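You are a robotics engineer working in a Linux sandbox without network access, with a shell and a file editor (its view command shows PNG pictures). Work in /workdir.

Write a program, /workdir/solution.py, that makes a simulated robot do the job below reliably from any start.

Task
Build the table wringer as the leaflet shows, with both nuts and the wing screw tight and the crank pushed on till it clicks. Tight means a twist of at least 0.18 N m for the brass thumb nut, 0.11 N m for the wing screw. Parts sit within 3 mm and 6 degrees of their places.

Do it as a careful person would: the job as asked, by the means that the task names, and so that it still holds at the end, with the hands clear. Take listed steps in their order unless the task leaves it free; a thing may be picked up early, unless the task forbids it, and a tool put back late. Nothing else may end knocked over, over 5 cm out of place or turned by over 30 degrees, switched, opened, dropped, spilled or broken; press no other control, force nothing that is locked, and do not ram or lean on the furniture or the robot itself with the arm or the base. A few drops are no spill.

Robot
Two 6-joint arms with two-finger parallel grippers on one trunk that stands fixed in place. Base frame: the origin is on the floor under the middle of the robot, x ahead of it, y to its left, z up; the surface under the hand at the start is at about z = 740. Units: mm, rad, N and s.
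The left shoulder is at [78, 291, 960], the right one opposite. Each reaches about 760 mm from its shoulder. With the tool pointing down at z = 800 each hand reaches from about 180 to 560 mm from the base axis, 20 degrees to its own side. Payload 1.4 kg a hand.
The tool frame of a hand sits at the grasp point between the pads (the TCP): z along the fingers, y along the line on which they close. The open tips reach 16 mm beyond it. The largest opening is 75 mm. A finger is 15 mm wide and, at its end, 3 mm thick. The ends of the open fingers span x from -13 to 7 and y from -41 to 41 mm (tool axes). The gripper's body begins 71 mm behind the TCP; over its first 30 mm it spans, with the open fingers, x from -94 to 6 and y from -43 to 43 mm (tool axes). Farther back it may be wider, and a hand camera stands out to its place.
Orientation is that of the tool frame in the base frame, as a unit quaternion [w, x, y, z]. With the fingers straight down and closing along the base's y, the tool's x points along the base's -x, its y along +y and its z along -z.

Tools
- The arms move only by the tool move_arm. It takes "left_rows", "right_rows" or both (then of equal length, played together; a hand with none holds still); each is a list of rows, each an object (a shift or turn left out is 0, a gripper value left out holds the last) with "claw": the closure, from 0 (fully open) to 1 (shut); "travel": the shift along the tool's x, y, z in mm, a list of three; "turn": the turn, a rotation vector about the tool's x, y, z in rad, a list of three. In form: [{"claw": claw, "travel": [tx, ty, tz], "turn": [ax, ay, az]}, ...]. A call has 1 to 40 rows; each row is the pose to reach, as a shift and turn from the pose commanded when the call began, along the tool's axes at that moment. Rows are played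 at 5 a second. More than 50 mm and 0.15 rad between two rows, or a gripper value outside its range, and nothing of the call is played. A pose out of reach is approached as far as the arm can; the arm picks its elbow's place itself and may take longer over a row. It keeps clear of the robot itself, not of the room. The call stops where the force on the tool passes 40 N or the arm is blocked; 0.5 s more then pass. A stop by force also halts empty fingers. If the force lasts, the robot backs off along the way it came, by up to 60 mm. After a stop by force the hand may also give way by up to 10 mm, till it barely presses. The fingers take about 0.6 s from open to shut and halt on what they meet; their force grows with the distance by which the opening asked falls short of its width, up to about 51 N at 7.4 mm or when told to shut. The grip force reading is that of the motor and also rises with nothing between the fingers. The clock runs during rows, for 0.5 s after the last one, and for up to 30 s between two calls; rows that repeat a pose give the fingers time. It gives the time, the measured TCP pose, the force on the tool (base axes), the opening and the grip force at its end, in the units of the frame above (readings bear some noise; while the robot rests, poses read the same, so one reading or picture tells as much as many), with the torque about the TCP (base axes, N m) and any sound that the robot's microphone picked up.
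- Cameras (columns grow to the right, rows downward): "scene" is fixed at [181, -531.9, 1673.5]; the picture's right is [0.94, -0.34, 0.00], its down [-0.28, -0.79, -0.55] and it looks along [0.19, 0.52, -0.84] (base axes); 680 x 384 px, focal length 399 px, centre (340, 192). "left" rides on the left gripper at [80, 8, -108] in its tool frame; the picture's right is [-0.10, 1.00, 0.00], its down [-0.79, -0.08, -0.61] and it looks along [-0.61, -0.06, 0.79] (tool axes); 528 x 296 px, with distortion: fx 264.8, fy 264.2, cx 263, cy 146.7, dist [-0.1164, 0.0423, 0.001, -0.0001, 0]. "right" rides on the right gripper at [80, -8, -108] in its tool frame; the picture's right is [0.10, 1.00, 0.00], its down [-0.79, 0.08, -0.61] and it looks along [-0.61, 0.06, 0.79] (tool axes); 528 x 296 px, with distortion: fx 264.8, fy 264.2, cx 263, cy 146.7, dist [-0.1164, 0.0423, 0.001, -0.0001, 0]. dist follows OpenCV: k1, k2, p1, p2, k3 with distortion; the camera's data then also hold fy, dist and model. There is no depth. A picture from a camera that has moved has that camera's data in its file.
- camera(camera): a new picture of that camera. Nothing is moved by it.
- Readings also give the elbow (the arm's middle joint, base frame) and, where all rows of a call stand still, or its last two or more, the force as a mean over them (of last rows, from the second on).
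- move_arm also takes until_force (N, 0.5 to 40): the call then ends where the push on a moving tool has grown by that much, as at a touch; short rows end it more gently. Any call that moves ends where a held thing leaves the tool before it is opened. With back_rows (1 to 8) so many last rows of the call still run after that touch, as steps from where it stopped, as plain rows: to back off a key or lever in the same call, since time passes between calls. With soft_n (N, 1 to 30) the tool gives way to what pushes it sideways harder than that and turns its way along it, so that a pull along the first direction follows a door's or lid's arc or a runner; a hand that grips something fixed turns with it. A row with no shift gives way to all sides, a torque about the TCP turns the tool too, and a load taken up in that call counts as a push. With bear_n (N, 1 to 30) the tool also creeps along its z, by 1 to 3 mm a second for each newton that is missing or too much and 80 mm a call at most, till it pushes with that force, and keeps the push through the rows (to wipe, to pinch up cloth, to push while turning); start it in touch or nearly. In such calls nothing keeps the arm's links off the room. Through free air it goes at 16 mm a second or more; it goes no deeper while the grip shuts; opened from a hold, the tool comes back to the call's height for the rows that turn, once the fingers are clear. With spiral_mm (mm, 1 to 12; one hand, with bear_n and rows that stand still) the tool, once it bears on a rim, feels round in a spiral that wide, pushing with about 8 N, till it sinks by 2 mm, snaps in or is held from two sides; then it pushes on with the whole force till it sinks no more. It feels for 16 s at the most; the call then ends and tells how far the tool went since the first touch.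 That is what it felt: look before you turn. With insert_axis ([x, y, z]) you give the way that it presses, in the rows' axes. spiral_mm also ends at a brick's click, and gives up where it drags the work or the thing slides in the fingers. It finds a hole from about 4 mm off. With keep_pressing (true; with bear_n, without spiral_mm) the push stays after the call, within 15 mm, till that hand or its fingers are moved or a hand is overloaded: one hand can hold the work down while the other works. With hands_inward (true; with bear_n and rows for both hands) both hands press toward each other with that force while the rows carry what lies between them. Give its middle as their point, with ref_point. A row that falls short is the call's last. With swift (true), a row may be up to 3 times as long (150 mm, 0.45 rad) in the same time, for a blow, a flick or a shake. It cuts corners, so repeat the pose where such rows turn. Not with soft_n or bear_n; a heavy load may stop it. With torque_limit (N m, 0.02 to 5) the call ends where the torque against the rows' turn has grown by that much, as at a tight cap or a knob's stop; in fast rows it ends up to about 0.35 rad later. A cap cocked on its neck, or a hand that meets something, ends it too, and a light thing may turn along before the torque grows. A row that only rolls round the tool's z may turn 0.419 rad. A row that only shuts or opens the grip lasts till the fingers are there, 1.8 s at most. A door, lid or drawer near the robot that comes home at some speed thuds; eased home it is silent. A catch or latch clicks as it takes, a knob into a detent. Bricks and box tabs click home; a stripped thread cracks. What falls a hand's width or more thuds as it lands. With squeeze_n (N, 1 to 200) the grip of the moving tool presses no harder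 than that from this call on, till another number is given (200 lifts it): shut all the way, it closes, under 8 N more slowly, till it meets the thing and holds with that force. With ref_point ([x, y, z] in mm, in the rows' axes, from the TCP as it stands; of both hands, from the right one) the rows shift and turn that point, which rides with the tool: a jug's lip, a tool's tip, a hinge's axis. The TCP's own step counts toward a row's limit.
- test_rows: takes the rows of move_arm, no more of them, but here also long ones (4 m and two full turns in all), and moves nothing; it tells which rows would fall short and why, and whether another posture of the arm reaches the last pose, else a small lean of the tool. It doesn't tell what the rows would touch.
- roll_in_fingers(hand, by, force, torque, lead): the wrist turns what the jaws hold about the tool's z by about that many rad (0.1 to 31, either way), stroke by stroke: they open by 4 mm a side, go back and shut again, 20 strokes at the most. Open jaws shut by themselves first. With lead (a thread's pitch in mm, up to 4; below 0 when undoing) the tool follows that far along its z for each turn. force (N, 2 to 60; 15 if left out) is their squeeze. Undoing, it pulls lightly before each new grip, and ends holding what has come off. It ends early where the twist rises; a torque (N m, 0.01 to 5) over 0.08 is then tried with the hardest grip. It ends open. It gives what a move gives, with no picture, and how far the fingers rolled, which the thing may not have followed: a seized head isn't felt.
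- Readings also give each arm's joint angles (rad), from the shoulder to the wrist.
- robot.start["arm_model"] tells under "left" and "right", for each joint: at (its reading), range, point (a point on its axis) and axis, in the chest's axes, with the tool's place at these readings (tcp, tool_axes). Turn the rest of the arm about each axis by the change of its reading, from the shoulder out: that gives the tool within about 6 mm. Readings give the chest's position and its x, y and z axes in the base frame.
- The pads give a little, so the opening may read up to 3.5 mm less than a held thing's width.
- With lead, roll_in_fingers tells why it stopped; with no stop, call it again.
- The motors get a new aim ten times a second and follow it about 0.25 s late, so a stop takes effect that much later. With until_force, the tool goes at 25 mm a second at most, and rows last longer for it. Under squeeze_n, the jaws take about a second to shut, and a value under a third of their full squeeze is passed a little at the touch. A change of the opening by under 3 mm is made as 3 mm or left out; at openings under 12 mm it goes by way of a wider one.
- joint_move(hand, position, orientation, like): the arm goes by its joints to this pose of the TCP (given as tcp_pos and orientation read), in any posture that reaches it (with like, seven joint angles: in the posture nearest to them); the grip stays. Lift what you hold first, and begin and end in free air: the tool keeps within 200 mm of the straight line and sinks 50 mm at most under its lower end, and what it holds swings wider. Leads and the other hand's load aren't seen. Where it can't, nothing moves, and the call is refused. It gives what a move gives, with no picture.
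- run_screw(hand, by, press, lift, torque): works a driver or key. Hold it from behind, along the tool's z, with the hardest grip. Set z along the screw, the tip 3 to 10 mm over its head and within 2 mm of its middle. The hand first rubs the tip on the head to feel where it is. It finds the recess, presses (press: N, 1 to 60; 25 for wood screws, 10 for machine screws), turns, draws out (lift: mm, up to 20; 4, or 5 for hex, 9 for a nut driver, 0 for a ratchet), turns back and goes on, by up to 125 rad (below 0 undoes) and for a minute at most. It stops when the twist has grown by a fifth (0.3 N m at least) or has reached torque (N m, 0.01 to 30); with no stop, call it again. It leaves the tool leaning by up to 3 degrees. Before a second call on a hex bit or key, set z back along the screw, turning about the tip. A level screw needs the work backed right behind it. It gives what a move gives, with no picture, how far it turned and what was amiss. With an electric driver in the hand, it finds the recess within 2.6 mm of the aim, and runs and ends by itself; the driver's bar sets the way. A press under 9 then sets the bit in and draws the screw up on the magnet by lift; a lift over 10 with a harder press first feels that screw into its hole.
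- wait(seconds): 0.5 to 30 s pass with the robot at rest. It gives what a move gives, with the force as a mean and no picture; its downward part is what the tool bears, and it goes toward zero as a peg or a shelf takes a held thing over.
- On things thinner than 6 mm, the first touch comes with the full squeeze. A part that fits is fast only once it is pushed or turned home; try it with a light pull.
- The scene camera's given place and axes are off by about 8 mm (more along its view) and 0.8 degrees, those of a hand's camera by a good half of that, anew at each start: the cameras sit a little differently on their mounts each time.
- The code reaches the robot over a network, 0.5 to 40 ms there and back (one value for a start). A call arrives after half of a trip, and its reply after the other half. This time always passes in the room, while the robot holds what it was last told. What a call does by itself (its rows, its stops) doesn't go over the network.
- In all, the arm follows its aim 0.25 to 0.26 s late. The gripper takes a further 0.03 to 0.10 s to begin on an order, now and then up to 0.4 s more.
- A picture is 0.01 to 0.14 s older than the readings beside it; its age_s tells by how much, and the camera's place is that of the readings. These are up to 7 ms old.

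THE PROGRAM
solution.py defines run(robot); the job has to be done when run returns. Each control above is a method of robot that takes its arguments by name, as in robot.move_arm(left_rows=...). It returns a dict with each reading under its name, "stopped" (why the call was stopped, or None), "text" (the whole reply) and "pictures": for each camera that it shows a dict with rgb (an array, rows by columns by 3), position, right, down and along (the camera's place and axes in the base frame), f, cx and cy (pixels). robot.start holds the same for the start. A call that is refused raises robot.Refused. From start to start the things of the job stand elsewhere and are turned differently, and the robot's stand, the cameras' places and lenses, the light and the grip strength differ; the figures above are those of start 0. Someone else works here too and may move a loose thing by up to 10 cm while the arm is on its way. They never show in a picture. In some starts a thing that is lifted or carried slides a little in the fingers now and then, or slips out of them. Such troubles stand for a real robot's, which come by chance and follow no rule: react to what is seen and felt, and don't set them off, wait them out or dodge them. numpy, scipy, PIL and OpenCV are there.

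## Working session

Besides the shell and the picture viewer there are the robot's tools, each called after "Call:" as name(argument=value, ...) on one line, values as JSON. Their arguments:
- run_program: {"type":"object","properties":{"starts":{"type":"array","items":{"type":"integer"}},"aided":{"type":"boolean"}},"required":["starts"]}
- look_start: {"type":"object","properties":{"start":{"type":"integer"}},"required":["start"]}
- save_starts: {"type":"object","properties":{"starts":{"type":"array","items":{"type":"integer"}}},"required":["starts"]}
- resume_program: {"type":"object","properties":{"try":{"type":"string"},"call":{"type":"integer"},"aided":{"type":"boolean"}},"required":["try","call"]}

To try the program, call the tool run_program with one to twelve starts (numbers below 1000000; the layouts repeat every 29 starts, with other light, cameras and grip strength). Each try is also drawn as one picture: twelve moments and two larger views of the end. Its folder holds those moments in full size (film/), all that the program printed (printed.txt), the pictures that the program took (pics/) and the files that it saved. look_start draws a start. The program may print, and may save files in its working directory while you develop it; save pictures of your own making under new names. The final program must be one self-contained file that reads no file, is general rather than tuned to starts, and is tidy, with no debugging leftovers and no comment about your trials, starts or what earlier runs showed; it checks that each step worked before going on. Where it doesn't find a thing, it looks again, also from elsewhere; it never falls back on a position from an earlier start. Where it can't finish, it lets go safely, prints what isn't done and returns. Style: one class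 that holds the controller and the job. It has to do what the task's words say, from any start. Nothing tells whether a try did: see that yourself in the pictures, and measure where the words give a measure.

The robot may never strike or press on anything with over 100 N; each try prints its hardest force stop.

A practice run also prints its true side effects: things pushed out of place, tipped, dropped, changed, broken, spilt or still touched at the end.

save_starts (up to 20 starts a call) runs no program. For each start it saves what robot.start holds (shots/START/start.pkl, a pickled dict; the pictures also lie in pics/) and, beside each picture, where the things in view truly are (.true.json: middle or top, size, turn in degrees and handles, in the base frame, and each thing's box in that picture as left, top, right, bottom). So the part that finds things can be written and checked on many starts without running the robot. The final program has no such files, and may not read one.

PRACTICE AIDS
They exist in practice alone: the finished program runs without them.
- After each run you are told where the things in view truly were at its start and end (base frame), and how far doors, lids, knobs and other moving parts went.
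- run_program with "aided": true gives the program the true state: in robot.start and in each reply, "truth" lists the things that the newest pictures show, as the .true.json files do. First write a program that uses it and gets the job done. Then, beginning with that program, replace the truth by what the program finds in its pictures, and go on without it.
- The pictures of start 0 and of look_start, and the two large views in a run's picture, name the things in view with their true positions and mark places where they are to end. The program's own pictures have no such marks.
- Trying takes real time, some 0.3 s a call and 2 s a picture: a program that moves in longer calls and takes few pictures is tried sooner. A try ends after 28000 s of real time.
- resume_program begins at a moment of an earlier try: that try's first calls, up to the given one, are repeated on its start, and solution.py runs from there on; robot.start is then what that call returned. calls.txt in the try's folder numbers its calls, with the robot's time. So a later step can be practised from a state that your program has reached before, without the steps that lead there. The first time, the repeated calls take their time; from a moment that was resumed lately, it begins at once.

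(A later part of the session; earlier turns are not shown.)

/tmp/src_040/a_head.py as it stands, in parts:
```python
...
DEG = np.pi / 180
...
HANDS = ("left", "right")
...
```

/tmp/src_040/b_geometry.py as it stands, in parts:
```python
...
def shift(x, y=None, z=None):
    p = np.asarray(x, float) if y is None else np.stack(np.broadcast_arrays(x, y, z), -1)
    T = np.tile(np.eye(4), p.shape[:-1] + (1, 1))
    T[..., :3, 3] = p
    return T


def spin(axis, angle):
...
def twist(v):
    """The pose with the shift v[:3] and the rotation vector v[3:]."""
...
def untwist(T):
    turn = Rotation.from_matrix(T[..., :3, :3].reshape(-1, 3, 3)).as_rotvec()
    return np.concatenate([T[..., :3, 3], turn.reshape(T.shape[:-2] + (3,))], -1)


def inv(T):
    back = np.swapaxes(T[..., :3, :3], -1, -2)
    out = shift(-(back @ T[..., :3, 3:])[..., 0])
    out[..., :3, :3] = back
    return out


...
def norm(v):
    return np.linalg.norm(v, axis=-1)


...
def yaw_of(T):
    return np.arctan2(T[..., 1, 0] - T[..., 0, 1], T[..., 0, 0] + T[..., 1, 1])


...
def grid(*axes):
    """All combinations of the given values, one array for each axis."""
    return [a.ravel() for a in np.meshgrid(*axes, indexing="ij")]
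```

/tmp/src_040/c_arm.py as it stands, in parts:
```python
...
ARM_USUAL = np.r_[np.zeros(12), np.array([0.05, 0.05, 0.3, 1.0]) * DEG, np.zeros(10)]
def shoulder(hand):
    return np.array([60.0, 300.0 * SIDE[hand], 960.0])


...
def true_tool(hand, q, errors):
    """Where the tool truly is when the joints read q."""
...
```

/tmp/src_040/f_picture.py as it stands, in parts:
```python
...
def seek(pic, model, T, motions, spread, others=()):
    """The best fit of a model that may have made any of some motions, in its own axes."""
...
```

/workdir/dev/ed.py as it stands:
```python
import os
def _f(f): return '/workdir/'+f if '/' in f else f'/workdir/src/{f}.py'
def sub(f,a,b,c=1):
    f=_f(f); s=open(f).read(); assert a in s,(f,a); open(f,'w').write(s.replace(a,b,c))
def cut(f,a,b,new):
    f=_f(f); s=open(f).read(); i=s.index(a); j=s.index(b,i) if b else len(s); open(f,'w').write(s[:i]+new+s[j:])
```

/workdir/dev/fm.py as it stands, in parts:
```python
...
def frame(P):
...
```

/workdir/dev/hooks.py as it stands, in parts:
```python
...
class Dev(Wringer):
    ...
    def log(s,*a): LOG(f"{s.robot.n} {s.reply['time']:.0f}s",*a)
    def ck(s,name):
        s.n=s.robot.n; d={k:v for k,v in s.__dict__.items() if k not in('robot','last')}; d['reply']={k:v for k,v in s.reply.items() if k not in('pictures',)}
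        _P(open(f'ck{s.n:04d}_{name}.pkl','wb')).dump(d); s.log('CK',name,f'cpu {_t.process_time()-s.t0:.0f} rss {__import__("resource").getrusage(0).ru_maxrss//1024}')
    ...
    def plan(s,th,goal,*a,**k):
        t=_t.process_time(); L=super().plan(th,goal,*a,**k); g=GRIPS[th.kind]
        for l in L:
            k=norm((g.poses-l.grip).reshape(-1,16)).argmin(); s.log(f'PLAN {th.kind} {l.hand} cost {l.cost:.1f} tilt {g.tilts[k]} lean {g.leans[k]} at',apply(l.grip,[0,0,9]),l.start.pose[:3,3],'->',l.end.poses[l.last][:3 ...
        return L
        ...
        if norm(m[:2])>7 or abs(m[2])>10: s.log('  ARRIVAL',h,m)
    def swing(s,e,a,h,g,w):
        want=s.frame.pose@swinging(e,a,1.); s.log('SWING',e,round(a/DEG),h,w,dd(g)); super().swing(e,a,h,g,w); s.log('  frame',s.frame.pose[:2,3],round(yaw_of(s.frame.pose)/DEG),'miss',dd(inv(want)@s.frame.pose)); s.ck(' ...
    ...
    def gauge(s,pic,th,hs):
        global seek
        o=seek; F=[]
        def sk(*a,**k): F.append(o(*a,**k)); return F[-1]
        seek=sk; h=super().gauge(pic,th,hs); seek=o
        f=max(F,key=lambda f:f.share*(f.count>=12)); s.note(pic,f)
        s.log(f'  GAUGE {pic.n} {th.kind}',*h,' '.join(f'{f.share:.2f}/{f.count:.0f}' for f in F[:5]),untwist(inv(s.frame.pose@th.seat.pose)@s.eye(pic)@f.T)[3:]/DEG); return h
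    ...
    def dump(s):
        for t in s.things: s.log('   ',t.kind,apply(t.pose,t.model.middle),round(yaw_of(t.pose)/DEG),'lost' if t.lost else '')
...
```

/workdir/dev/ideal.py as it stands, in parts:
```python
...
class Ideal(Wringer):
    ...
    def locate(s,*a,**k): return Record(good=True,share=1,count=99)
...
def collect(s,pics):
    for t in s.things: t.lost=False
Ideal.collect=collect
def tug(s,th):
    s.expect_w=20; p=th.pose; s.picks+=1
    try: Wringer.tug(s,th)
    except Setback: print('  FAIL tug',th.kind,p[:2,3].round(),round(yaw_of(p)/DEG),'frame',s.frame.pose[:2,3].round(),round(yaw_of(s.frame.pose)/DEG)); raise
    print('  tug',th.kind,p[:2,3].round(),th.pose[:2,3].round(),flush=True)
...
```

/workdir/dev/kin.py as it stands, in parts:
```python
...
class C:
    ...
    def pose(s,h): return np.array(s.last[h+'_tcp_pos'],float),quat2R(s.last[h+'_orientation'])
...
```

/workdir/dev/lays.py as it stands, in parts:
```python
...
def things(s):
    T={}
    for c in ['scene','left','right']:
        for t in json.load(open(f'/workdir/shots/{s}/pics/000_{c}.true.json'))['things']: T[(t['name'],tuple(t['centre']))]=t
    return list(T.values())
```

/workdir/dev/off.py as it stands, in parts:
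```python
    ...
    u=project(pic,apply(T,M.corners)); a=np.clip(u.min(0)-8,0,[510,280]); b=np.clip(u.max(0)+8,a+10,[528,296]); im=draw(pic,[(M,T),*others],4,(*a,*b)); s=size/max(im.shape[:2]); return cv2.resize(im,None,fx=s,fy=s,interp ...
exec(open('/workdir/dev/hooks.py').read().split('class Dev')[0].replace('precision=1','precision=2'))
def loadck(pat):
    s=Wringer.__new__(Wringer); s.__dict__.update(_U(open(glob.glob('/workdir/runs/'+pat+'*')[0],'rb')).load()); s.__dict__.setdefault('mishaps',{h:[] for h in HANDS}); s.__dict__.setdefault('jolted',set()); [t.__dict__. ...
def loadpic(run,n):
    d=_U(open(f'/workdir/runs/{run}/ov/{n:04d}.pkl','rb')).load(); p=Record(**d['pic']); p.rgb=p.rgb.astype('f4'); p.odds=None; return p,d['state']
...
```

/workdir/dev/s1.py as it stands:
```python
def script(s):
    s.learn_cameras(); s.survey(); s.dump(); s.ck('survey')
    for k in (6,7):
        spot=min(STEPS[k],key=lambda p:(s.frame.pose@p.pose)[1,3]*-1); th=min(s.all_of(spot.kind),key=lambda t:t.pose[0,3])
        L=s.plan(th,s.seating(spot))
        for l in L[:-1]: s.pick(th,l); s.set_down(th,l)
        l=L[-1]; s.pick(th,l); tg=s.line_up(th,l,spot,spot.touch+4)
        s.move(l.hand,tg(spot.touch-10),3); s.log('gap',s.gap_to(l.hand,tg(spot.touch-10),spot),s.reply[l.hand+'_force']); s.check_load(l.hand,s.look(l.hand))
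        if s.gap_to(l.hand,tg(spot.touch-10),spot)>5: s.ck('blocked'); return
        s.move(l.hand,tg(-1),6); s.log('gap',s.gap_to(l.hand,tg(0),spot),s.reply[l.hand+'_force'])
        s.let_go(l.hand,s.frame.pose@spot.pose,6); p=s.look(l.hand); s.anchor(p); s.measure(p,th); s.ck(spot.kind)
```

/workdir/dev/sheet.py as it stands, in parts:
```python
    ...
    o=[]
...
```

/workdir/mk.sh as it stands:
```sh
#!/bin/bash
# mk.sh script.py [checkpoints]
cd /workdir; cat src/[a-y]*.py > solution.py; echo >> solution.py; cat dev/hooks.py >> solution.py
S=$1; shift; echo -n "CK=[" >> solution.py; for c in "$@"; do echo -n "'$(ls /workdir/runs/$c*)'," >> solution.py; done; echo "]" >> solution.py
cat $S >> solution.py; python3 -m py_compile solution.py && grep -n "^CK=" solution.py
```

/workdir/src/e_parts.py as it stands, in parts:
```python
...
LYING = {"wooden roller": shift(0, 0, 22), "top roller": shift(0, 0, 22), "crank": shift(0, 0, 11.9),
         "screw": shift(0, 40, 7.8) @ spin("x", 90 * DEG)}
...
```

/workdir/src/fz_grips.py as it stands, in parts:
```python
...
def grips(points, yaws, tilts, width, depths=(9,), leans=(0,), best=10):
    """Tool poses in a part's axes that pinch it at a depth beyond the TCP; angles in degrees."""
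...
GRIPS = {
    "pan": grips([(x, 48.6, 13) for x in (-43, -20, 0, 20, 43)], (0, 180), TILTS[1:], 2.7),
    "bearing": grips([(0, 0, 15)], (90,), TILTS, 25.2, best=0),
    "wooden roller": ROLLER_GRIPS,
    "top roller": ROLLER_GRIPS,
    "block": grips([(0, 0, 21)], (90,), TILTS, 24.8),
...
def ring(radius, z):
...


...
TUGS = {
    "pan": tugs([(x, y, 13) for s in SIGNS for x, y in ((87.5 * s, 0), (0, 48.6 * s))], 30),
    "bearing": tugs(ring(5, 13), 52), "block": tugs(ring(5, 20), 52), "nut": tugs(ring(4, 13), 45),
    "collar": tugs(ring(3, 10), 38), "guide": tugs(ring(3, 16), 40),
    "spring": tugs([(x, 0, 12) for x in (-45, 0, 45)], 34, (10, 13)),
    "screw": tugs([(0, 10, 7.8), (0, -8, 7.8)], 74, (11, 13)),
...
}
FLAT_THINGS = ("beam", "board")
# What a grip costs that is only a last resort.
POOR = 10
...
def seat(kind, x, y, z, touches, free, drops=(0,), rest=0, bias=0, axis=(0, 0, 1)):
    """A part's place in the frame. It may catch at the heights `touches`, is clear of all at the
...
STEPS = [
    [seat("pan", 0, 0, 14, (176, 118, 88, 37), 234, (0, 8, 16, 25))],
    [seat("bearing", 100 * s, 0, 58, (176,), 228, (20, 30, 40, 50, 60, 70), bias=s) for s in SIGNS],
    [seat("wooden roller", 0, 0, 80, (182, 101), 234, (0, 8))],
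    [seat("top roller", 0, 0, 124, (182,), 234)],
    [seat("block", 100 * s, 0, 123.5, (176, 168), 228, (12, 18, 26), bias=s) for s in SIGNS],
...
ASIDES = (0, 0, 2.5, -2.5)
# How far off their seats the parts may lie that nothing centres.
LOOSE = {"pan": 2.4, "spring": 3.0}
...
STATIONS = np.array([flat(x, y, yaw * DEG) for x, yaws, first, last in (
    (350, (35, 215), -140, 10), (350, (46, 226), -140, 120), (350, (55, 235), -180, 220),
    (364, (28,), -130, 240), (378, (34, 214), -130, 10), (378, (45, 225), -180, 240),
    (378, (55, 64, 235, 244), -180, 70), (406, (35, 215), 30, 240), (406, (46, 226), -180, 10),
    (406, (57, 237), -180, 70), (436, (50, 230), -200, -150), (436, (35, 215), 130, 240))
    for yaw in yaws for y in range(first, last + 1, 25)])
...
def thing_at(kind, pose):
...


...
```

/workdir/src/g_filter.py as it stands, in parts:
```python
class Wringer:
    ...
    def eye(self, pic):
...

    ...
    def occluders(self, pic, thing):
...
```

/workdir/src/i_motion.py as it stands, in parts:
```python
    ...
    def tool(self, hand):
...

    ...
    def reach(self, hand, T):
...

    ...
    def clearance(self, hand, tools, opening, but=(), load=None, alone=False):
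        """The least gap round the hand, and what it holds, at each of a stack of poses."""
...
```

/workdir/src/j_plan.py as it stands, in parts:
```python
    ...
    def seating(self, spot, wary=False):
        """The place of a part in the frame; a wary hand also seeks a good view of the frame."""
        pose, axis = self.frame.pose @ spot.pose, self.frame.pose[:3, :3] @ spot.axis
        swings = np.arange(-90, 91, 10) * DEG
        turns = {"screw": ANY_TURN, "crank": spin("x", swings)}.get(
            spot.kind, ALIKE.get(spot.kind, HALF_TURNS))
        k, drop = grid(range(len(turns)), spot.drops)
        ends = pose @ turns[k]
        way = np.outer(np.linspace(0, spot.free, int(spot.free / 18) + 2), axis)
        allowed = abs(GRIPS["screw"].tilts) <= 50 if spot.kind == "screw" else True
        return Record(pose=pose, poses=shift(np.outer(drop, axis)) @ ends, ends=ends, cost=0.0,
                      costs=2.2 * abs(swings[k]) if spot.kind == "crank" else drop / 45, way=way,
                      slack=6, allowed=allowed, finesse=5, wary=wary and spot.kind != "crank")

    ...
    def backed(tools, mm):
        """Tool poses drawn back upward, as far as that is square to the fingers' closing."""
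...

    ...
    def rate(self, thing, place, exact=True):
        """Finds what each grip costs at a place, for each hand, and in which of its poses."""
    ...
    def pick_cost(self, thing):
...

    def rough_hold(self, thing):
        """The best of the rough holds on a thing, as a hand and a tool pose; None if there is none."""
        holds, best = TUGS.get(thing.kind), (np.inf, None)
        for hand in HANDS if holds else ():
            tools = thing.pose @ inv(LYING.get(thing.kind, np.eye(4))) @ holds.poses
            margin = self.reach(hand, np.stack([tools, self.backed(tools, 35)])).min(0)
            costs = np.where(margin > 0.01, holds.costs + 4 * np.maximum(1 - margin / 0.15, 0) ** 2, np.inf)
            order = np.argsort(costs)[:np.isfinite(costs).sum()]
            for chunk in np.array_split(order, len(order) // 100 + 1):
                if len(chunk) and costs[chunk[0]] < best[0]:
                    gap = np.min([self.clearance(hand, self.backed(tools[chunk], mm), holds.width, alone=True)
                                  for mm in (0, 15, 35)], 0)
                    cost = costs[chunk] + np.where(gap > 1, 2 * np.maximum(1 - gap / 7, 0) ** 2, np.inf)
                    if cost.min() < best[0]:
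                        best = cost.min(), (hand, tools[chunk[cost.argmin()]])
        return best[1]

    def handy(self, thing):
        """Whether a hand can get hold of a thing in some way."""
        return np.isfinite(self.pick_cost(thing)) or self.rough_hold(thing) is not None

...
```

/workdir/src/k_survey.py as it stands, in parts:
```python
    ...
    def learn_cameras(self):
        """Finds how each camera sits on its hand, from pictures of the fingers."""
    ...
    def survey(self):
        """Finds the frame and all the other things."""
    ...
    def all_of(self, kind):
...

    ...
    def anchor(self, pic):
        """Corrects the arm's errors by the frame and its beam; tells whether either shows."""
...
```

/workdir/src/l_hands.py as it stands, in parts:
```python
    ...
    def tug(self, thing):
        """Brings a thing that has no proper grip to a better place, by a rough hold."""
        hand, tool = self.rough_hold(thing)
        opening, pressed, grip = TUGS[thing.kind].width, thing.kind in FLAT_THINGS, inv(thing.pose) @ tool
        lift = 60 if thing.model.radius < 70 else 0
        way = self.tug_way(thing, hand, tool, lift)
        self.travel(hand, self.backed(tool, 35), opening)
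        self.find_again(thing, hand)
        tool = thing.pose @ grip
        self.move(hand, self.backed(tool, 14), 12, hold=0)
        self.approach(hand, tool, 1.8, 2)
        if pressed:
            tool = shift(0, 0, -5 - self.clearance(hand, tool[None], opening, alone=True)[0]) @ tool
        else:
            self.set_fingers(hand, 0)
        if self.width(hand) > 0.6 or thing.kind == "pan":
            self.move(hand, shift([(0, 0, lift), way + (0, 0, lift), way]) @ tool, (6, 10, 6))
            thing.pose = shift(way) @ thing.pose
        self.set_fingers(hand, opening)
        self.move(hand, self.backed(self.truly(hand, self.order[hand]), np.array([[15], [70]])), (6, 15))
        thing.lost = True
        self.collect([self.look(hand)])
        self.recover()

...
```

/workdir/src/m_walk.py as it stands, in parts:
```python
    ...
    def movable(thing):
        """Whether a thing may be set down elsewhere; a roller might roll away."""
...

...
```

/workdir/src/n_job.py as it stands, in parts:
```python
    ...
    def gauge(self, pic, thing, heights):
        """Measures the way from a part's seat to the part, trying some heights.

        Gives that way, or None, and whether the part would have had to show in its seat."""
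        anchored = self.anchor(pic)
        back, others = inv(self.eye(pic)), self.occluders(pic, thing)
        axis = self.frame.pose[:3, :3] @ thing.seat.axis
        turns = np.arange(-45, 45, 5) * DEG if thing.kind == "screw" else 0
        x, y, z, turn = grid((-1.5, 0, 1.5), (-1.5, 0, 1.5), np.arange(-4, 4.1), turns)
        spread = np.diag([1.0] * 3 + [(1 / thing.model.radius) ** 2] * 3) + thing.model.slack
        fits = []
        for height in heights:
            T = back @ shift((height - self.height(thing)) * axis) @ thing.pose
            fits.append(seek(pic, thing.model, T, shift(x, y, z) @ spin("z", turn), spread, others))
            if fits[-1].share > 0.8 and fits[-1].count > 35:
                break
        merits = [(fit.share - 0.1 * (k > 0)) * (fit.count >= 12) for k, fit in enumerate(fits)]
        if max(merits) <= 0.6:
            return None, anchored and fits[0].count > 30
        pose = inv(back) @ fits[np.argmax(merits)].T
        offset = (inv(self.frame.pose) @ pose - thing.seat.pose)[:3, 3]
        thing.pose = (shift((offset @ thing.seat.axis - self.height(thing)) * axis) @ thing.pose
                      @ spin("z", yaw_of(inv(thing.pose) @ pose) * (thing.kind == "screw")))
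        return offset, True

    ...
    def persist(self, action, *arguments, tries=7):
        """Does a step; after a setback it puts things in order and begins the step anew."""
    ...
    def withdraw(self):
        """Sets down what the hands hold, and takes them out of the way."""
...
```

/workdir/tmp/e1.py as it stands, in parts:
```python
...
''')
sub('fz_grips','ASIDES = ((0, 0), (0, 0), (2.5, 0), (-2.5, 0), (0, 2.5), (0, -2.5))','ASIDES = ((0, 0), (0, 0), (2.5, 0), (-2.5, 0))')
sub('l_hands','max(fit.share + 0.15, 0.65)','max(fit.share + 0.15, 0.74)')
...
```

View /workdir/tmp/a.png

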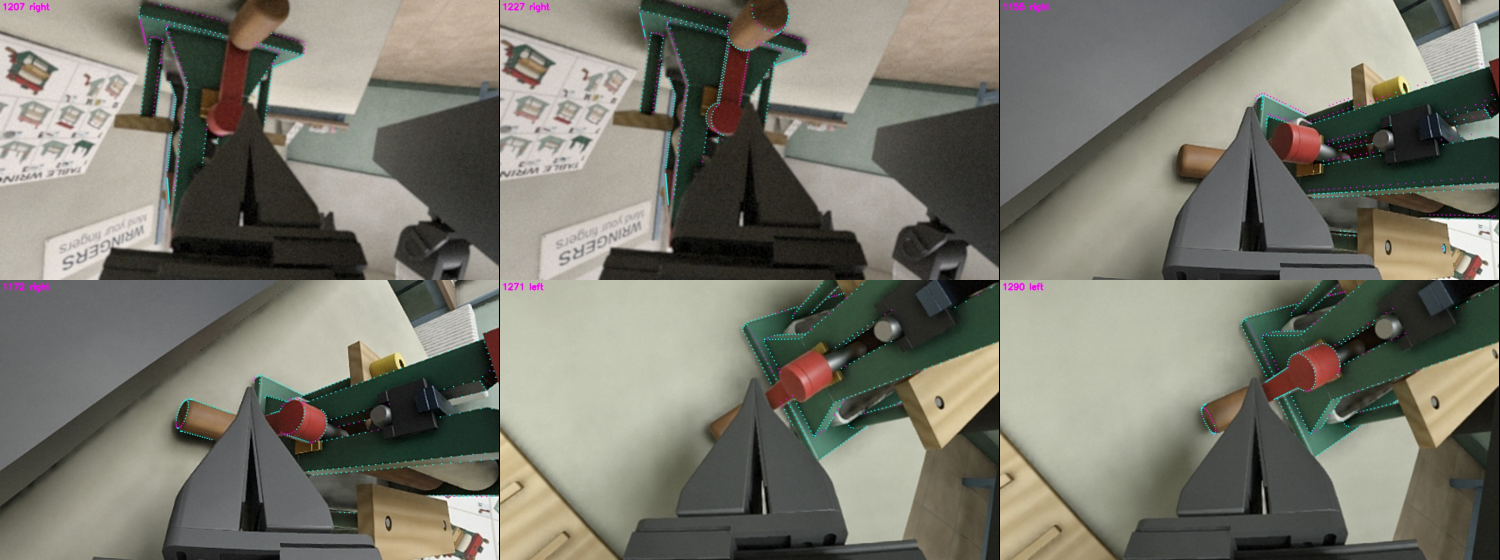

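```bash
cd /workdir; export OMP_NUM_THREADS=1; cat > tmp/t.py <<'E'
exec(open('/workdir/dev/off.py').read())
import os
def state(run,n,ck):
    s=loadck(run+'/ck*'+ck); p,st=loadpic(run,n); s.things=st['things']; s.errors=st['errors']; s.cov=st['cov'].astype(float); s.seen_at=st['seen_at']; s.frame=[t for t in s.things if t.kind=='frame'][0]; s.load=dict.fromkeys(HANDS); return s,p
for run,a in (('040_start113',1201),('040_start114',1150),('040_start124',1265),('038_start111',1303),('040_start122',1225)):
    ns=sorted({k for k in (int(f[:4]) for f in os.listdir(f'/workdir/runs/{run}/ov')) if k>a})
    n=ns[-2]
    s,p=state(run,n,'guide'); c=s.all_of('crank')[0]; seatp=STEPS[-1][0].pose; s.anchor(p); c.pose=s.frame.pose@seatp
    T=inv(s.eye(p))@c.pose; x,tl,sw=grid(np.arange(-2,14,2),np.arange(-16,17,2)*DEG,np.arange(-20,21,4)*DEG)
    f=seek(p,c.model,T,shift(x,0,0)@spin('x',sw)@spin('z',tl),np.diag([1]*3+[1e-3]*3),s.occluders(p,c))
    v=untwist(inv(T)@f.T); print(run,n,round(f.share,2),round(f.count),v[:3],v[3:]/DEG)
E
time python3 tmp/t.py
```

```text
040_start113 1207 0.78 156 [ 7.74 -1.4  -0.04] [-3.09  1.6   6.65]
040_start114 1155 0.92 75 [ 5.94 -0.13 -0.89] [ 7.58 -2.69  9.1 ]
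040_start124 1271 0.7 92 [ 8.08 -0.42  1.1 ] [ 2.49 -1.92  8.99]
038_start111 1308 0.94 175 [ 9.5   1.86 -0.68] [ 6.61 -1.17  9.48]
040_start122 1245 0.67 90 [ 6.37  0.51 -0.54] [ 4.45 -2.23  8.1 ]
real	0m2.109s
user	0m1.860s
sys	0m0.187s
```

```bash
cd /workdir; export OMP_NUM_THREADS=1; cat > tmp/t.py <<'E'
exec(open('/workdir/dev/off.py').read())
import os
for run,a in (('040_start113',1201),('040_start114',1150),('040_start124',1265),('038_start111',1303),('040_start122',1236),('040_start123',1247)):
    n=max(k for k in (int(f[:4]) for f in os.listdir(f'/workdir/runs/{run}/ov')) if k<a)
    p,st=loadpic(run,n); c=[t for t in st['things'] if t.kind=='crank'][0]; fr=[t for t in st['things'] if t.kind=='frame'][0]
    T=true_tool(p.hand,p.q,st['errors'][p.hand]); v=untwist(inv(fr.pose@STEPS[-1][0].pose)@T@c.held); print(run,n,v[:3],v[3:]/DEG,'tool z',T[:3,2])
s=loadck('040_start113/ck*survey'); s.errors={h:ARM_USUAL.copy() for h in HANDS}
for pose in STATIONS[::14]:
    s.frame=thing_at('frame',pose); s.things=[s.frame]+[thing_at(sp.kind,pose@sp.pose) for st in STEPS for sp in st]
    sp=STEPS[-1][0]; out=[]; n=len(GRIPS['crank'].poses)//2
    for lim in (0,10,20,30,40,50,60,90):
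        pl=s.seating(sp); sw=np.arange(-90,91,10); pl.costs=np.where(abs(sw)<=lim,0,np.inf); pl.allowed=(np.arange(2*n)<n)
        out.append(s.rate(s.things[-1],pl).rated.min().round(1))
    print(pose[:2,3],round(yaw_of(pose)/DEG),np.array(out))
E
time python3 tmp/t.py
```

```text
040_start113 1193 [27.86  2.08  0.52] [31.82 -0.24  0.78] tool z [-0.57  0.49 -0.67]
040_start114 1143 [26.94  2.56  1.14] [61.5  -0.77  0.82] tool z [-0.34  0.5  -0.8 ]
040_start124 1258 [22.99  0.54 -0.24] [40.4   1.1   1.32] tool z [ 0.73 -0.46 -0.51]
038_start111 1296 [26.32  4.14  0.09] [50.93  0.5   0.31] tool z [ 0.75 -0.56 -0.37]
040_start122 1231 [26.9   1.53  0.6 ] [30.76  0.21  0.92] tool z [ 0.25 -0.71 -0.65]
040_start123 1239 [28.07  2.08  1.13] [62.23  0.4   0.77] tool z [-0.49  0.34 -0.8 ]
[ 350. -140.] 35 [inf inf 5.5 2.9 0.8 0.4 0.4 0.4]
[ 350. -140.] 46 [inf inf 2.5 1.1 0.5 0.4 0.4 0.4]
[350. -65.] -134 [inf inf 1.6 0.5 0.1 0.1 0.  0. ]
[350. -30.] 55 [inf inf inf inf 0.8 0.5 0.5 0.5]
[ 350. -105.] -125 [inf inf 1.8 0.7 0.1 0.1 0.  0. ]
[ 364. -130.] 28 [inf inf inf inf 0.8 0.4 0.4 0.4]
[364. 220.] 28 [inf inf 1.6 0.5 0.5 0.4 0.4 0.4]
[ 378. -155.] 45 [inf inf 2.8 1.5 0.8 0.4 0.4 0.4]
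[378. 195.] 45 [inf inf inf inf 0.8 0.4 0.4 0.4]
[378. 120.] -135 [inf inf 1.6 0.5 0.1 0.1 0.  0. ]
[378.  45.] 55 [inf inf inf inf 0.8 0.4 0.4 0.4]
[ 378. -155.] -125 [inf inf 1.9 0.8 0.1 0.1 0.  0. ]
[378. -80.] -116 [inf inf 2.3 0.8 0.1 0.1 0.  0. ]
[406. 205.] 35 [inf inf 2.4 1.1 0.8 0.4 0.4 0.4]
[ 406. -105.] 46 [inf inf inf inf 0.8 0.4 0.4 0.4]
[ 406. -155.] 57 [inf inf 1.6 0.5 0.3 0.1 0.1 0.1]
[406. -80.] -123 [inf inf 2.2 0.8 0.1 0.1 0.  0. ]
[436. 155.] 35 [inf inf inf inf 0.8 0.4 0.4 0.4]
real	0m42.905s
user	0m41.486s
sys	0m0.136s
```

```bash
cd /workdir; export OMP_NUM_THREADS=1; cat > /tmp/e4.py <<'E'
from ed import *
sub('j_plan','costs=2.2 * abs(swings[k]) if','costs=4 * swings[k] ** 2 if')
sub('n_job','''        turns = np.arange(-45, 45, 5) * DEG if thing.kind == "screw" else 0
        x, y, z, turn = grid((-1.5, 0, 1.5), (-1.5, 0, 1.5), np.arange(-4, 4.1), turns)
''','''        turns = WOBBLES.get(thing.kind, np.eye(4)[None])
        *sideways, lengthwise, k = grid((-1.5, 0, 1.5), (-1.5, 0, 1.5), np.arange(-4, 4.1), range(len(turns)))
        motions = shift(*np.roll([*sideways, lengthwise], int(thing.seat.axis[0]), 0)) @ turns[k]
''')
sub('n_job','''T, shift(x, y, z) @ spin("z", turn), spread, others))''','''T, motions, spread, others))''')
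sub('fz_grips','''# How far off their seats''','''# How the parts may be turned in their seats; the crank hangs askew till it is pushed home.
WOBBLES = {"screw": spin("z", np.arange(-45, 45, 5) * DEG),
           "crank": twist(np.outer(np.arange(-8, 9, 4).repeat(3), (0, 0, 0, DEG, 0, 0))
                          + np.outer((0, 5, 9) * 5, (0, 0, 0, 0, 0, DEG)))}
# How far off their seats''')
sub('fz_grips','''FLAT_THINGS =''','''# With the fingers' closing aslant, the hand can lie flatter and reach a little farther still.
STRETCHES = {kind: grips(ring(8, z), range(0, 360, 15), (45, 50, 55, 60, 65), TUGS[kind].width, (10, 13),
                         (0, 15, -15, 30, -30))
             for kind, z in (("bearing", 15), ("block", 20), ("nut", 14), ("guide", 17))}
FLAT_THINGS =''')
cut('j_plan','    def rough_hold(','    def handy(','''    def rough_hold(self, thing):
        """The best of the rough holds on a thing, as a hand and a tool pose; None if there is none."""
        best = np.inf, None
        for holds, hand in product((TUGS.get(thing.kind), STRETCHES.get(thing.kind)), HANDS):
            if holds is None or (best[1] and best[2] is not holds):
                continue
            tools = thing.pose @ inv(LYING.get(thing.kind, np.eye(4))) @ holds.poses
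            margin = self.reach(hand, np.stack([tools, self.backed(tools, 35)])).min(0)
            costs = np.where(margin > 0.01, holds.costs + 4 * np.maximum(1 - margin / 0.15, 0) ** 2, np.inf)
            order = np.argsort(costs)[:np.isfinite(costs).sum()]
            for chunk in np.array_split(order, len(order) // 100 + 1):
                if len(chunk) and costs[chunk[0]] < best[0]:
                    gap = np.min([self.clearance(hand, self.backed(tools[chunk], mm), holds.width, alone=True)
                                  for mm in (0, 15, 35)], 0)
                    cost = costs[chunk] + np.where(gap > 1, 2 * np.maximum(1 - gap / 7, 0) ** 2, np.inf)
                    if cost.min() < best[0]:
                        best = cost.min(), (hand, tools[chunk[cost.argmin()]]), holds
        return best[1]

''')
sub('l_hands','''        lift = 60 if thing.model.radius < 70 else 0
''','''        lift = 60 if thing.model.radius < 70 and abs(tool[2, 1]) < 0.1 else 0
''')
sub('dev/hooks.py',"    def swing(s,","""    def tug(s,th):
        h,T=s.rough_hold(th); p=th.pose[:3,3].copy(); s.log('TUG',th.kind,h,p,'z',(100*T[:3,2]).round(),'y',(100*T[:3,1]).round(),'reach',round(float(s.reach(h,T)),3)); super().tug(th); s.log('  tugged to',th.pose[:3,3])
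    def swing(s,""")
open('/workdir/dev/s13.py','w').write('''def script(s):
    if s.frame is None: s.learn_cameras(); s.survey(); s.ck('survey')
    s.dump()
    for t in list(s.things):
        if s.movable(t):
            for k in range(5):
                c=s.pick_cost(t)
                if c<=POOR: break
                s.log('far',t.kind,c,[norm((t.pose[:3,3]-shoulder(h))[:2]).round() for h in HANDS])
                if not s.rough_hold(t): break
                s.persist(s.tug,t)
    s.withdraw()
''')
E
PYTHONPATH=dev python3 /tmp/e4.py; cat > tmp/t.py <<'E'
exec(open('/workdir/dev/off.py').read())
import os
def state(run,n,ck):
    s=loadck(run+'/ck*'+ck); p,st=loadpic(run,n); s.things=st['things']; s.errors=st['errors']; s.cov=st['cov'].astype(float); s.seen_at=st['seen_at']; s.frame=[t for t in s.things if t.kind=='frame'][0]; s.load=dict.fromkeys(HANDS); return s,p
for run,n in (('040_start113',1207),('040_start114',1155),('040_start124',1271),('040_start123',1252),('040_start113',1227),('040_start114',1172),('040_start124',1290),('040_start122',1245),('038_start111',1308)):
    s,p=state(run,n,'guide'); c=s.all_of('crank')[0]; c.pose=s.frame.pose@STEPS[-1][0].pose; c.seat=STEPS[-1][0]
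    print(run,n,s.gauge(p,c,[0,8,16]))
for n in (1273,1277,1252):
    s,p=state('040_start123',n,'guide'); c=s.all_of('crank')[0]; c.lost=True; s.collect([p]); print(n,c.lost,c.pose[:3,3],c.pose[2,2])
    if not c.lost:
        s.ck=None; t=time.time()
        for l in s.plan(c,s.seating(STEPS[-1][0],True)): print('  ',l.hand,l.cost,l.end.poses[l.last][:3,3],time.time()-t)
s,p=state('040_start112',499,'toproller'); b=min(s.all_of('block'),key=lambda t:t.pose[0,3]); f=s.locate(p,b,.65,True); print(f.good,f.count,f.share)
E
time python3 tmp/t.py; ./mk.sh dev/s13.py
```

```text
040_start113 1207 (array([7.58, 0.01, 1.16]), True)
040_start114 1155 (array([ 4.6 , -0.45, -1.32]), True)
040_start124 1271 (None, np.True_)
040_start123 1252 (None, np.True_)
040_start113 1227 (array([ 1.49, -0.71,  0.09]), True)
040_start114 1172 (array([-0.  , -0.38, -1.05]), True)
040_start124 1290 (array([-0.06,  0.17, -1.15]), True)
040_start122 1245 (None, np.True_)
038_start111 1308 (array([ 9.24, -1.05, -2.1 ]), True)
1273 False [297.02 -91.93 751.9 ] -1.0
2947:CK=[]Traceback (most recent call last):
  File "/workdir/tmp/t.py", line 12, in <module>
    for l in s.plan(c,s.seating(STEPS[-1][0],True)): print('  ',l.hand,l.cost,l.end.poses[l.last][:3,3],time.time()-t)
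             ~~~~~~^^^^^^^^^^^^^^^^^^^^^^^^^^^^^^^^
  File "<string>", line 1784, in plan
Setback: no grips lead the crank to its place

real	0m9.698s
user	0m8.603s
sys	0m0.556s
```

```bash
cd /workdir && ls && wc -l src/*.py && cat tmp/t.py && cat mk.sh mkfinal.sh && cat dev/s13.py dev/s10.py
```

```text
__pycache__
dev
k0.py
lay.py
mk.sh
mkfinal.sh
pics
runs
shots
solution.py
src
start0
tmp
tools_up.py
    30 src/a_head.py
    94 src/b_geometry.py
   124 src/c_arm.py
   125 src/d_shapes.py
   120 src/e_parts.py
   328 src/f_picture.py
   184 src/fz_grips.py
   130 src/g_filter.py
   165 src/h_find.py
   253 src/i_motion.py
   233 src/j_plan.py
   227 src/k_survey.py
   144 src/l_hands.py
   262 src/m_walk.py
   396 src/n_job.py
     4 src/z_run.py
  2819 total
exec(open('/workdir/dev/off.py').read())
import os
def state(run,n,ck):
    s=loadck(run+'/ck*'+ck); p,st=loadpic(run,n); s.things=st['things']; s.errors=st['errors']; s.cov=st['cov'].astype(float); s.seen_at=st['seen_at']; s.frame=[t for t in s.things if t.kind=='frame'][0]; s.load=dict.fromkeys(HANDS); return s,p
for run,n in (('040_start113',1207),('040_start114',1155),('040_start124',1271),('040_start123',1252),('040_start113',1227),('040_start114',1172),('040_start124',1290),('040_start122',1245),('038_start111',1308)):
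    s,p=state(run,n,'guide'); c=s.all_of('crank')[0]; c.pose=s.frame.pose@STEPS[-1][0].pose; c.seat=STEPS[-1][0]
    print(run,n,s.gauge(p,c,[0,8,16]))
for n in (1273,1277,1252):
    s,p=state('040_start123',n,'guide'); c=s.all_of('crank')[0]; c.lost=True; s.collect([p]); print(n,c.lost,c.pose[:3,3],c.pose[2,2])
    if not c.lost:
        s.ck=None; t=time.time()
        for l in s.plan(c,s.seating(STEPS[-1][0],True)): print('  ',l.hand,l.cost,l.end.poses[l.last][:3,3],time.time()-t)
s,p=state('040_start112',499,'toproller'); b=min(s.all_of('block'),key=lambda t:t.pose[0,3]); f=s.locate(p,b,.65,True); print(f.good,f.count,f.share)
#!/bin/bash
# mk.sh script.py [checkpoints]
cd /workdir; cat src/[a-y]*.py > solution.py; echo >> solution.py; cat dev/hooks.py >> solution.py
S=$1; shift; echo -n "CK=[" >> solution.py; for c in "$@"; do echo -n "'$(ls /workdir/runs/$c*)'," >> solution.py; done; echo "]" >> solution.py
cat $S >> solution.py; python3 -m py_compile solution.py && grep -n "^CK=" solution.py
#!/bin/bash
cd /workdir; cat src/[a-z]*.py > solution.py; python3 -m py_compile solution.py && wc -l solution.py
def script(s):
    if s.frame is None: s.learn_cameras(); s.survey(); s.ck('survey')
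    s.dump()
    for t in list(s.things):
        if s.movable(t):
            for k in range(5):
                c=s.pick_cost(t)
                if c<=POOR: break
                s.log('far',t.kind,c,[norm((t.pose[:3,3]-shoulder(h))[:2]).round() for h in HANDS])
                if not s.rough_hold(t): break
                s.persist(s.tug,t)
    s.withdraw()
def script(s): s.job()
```

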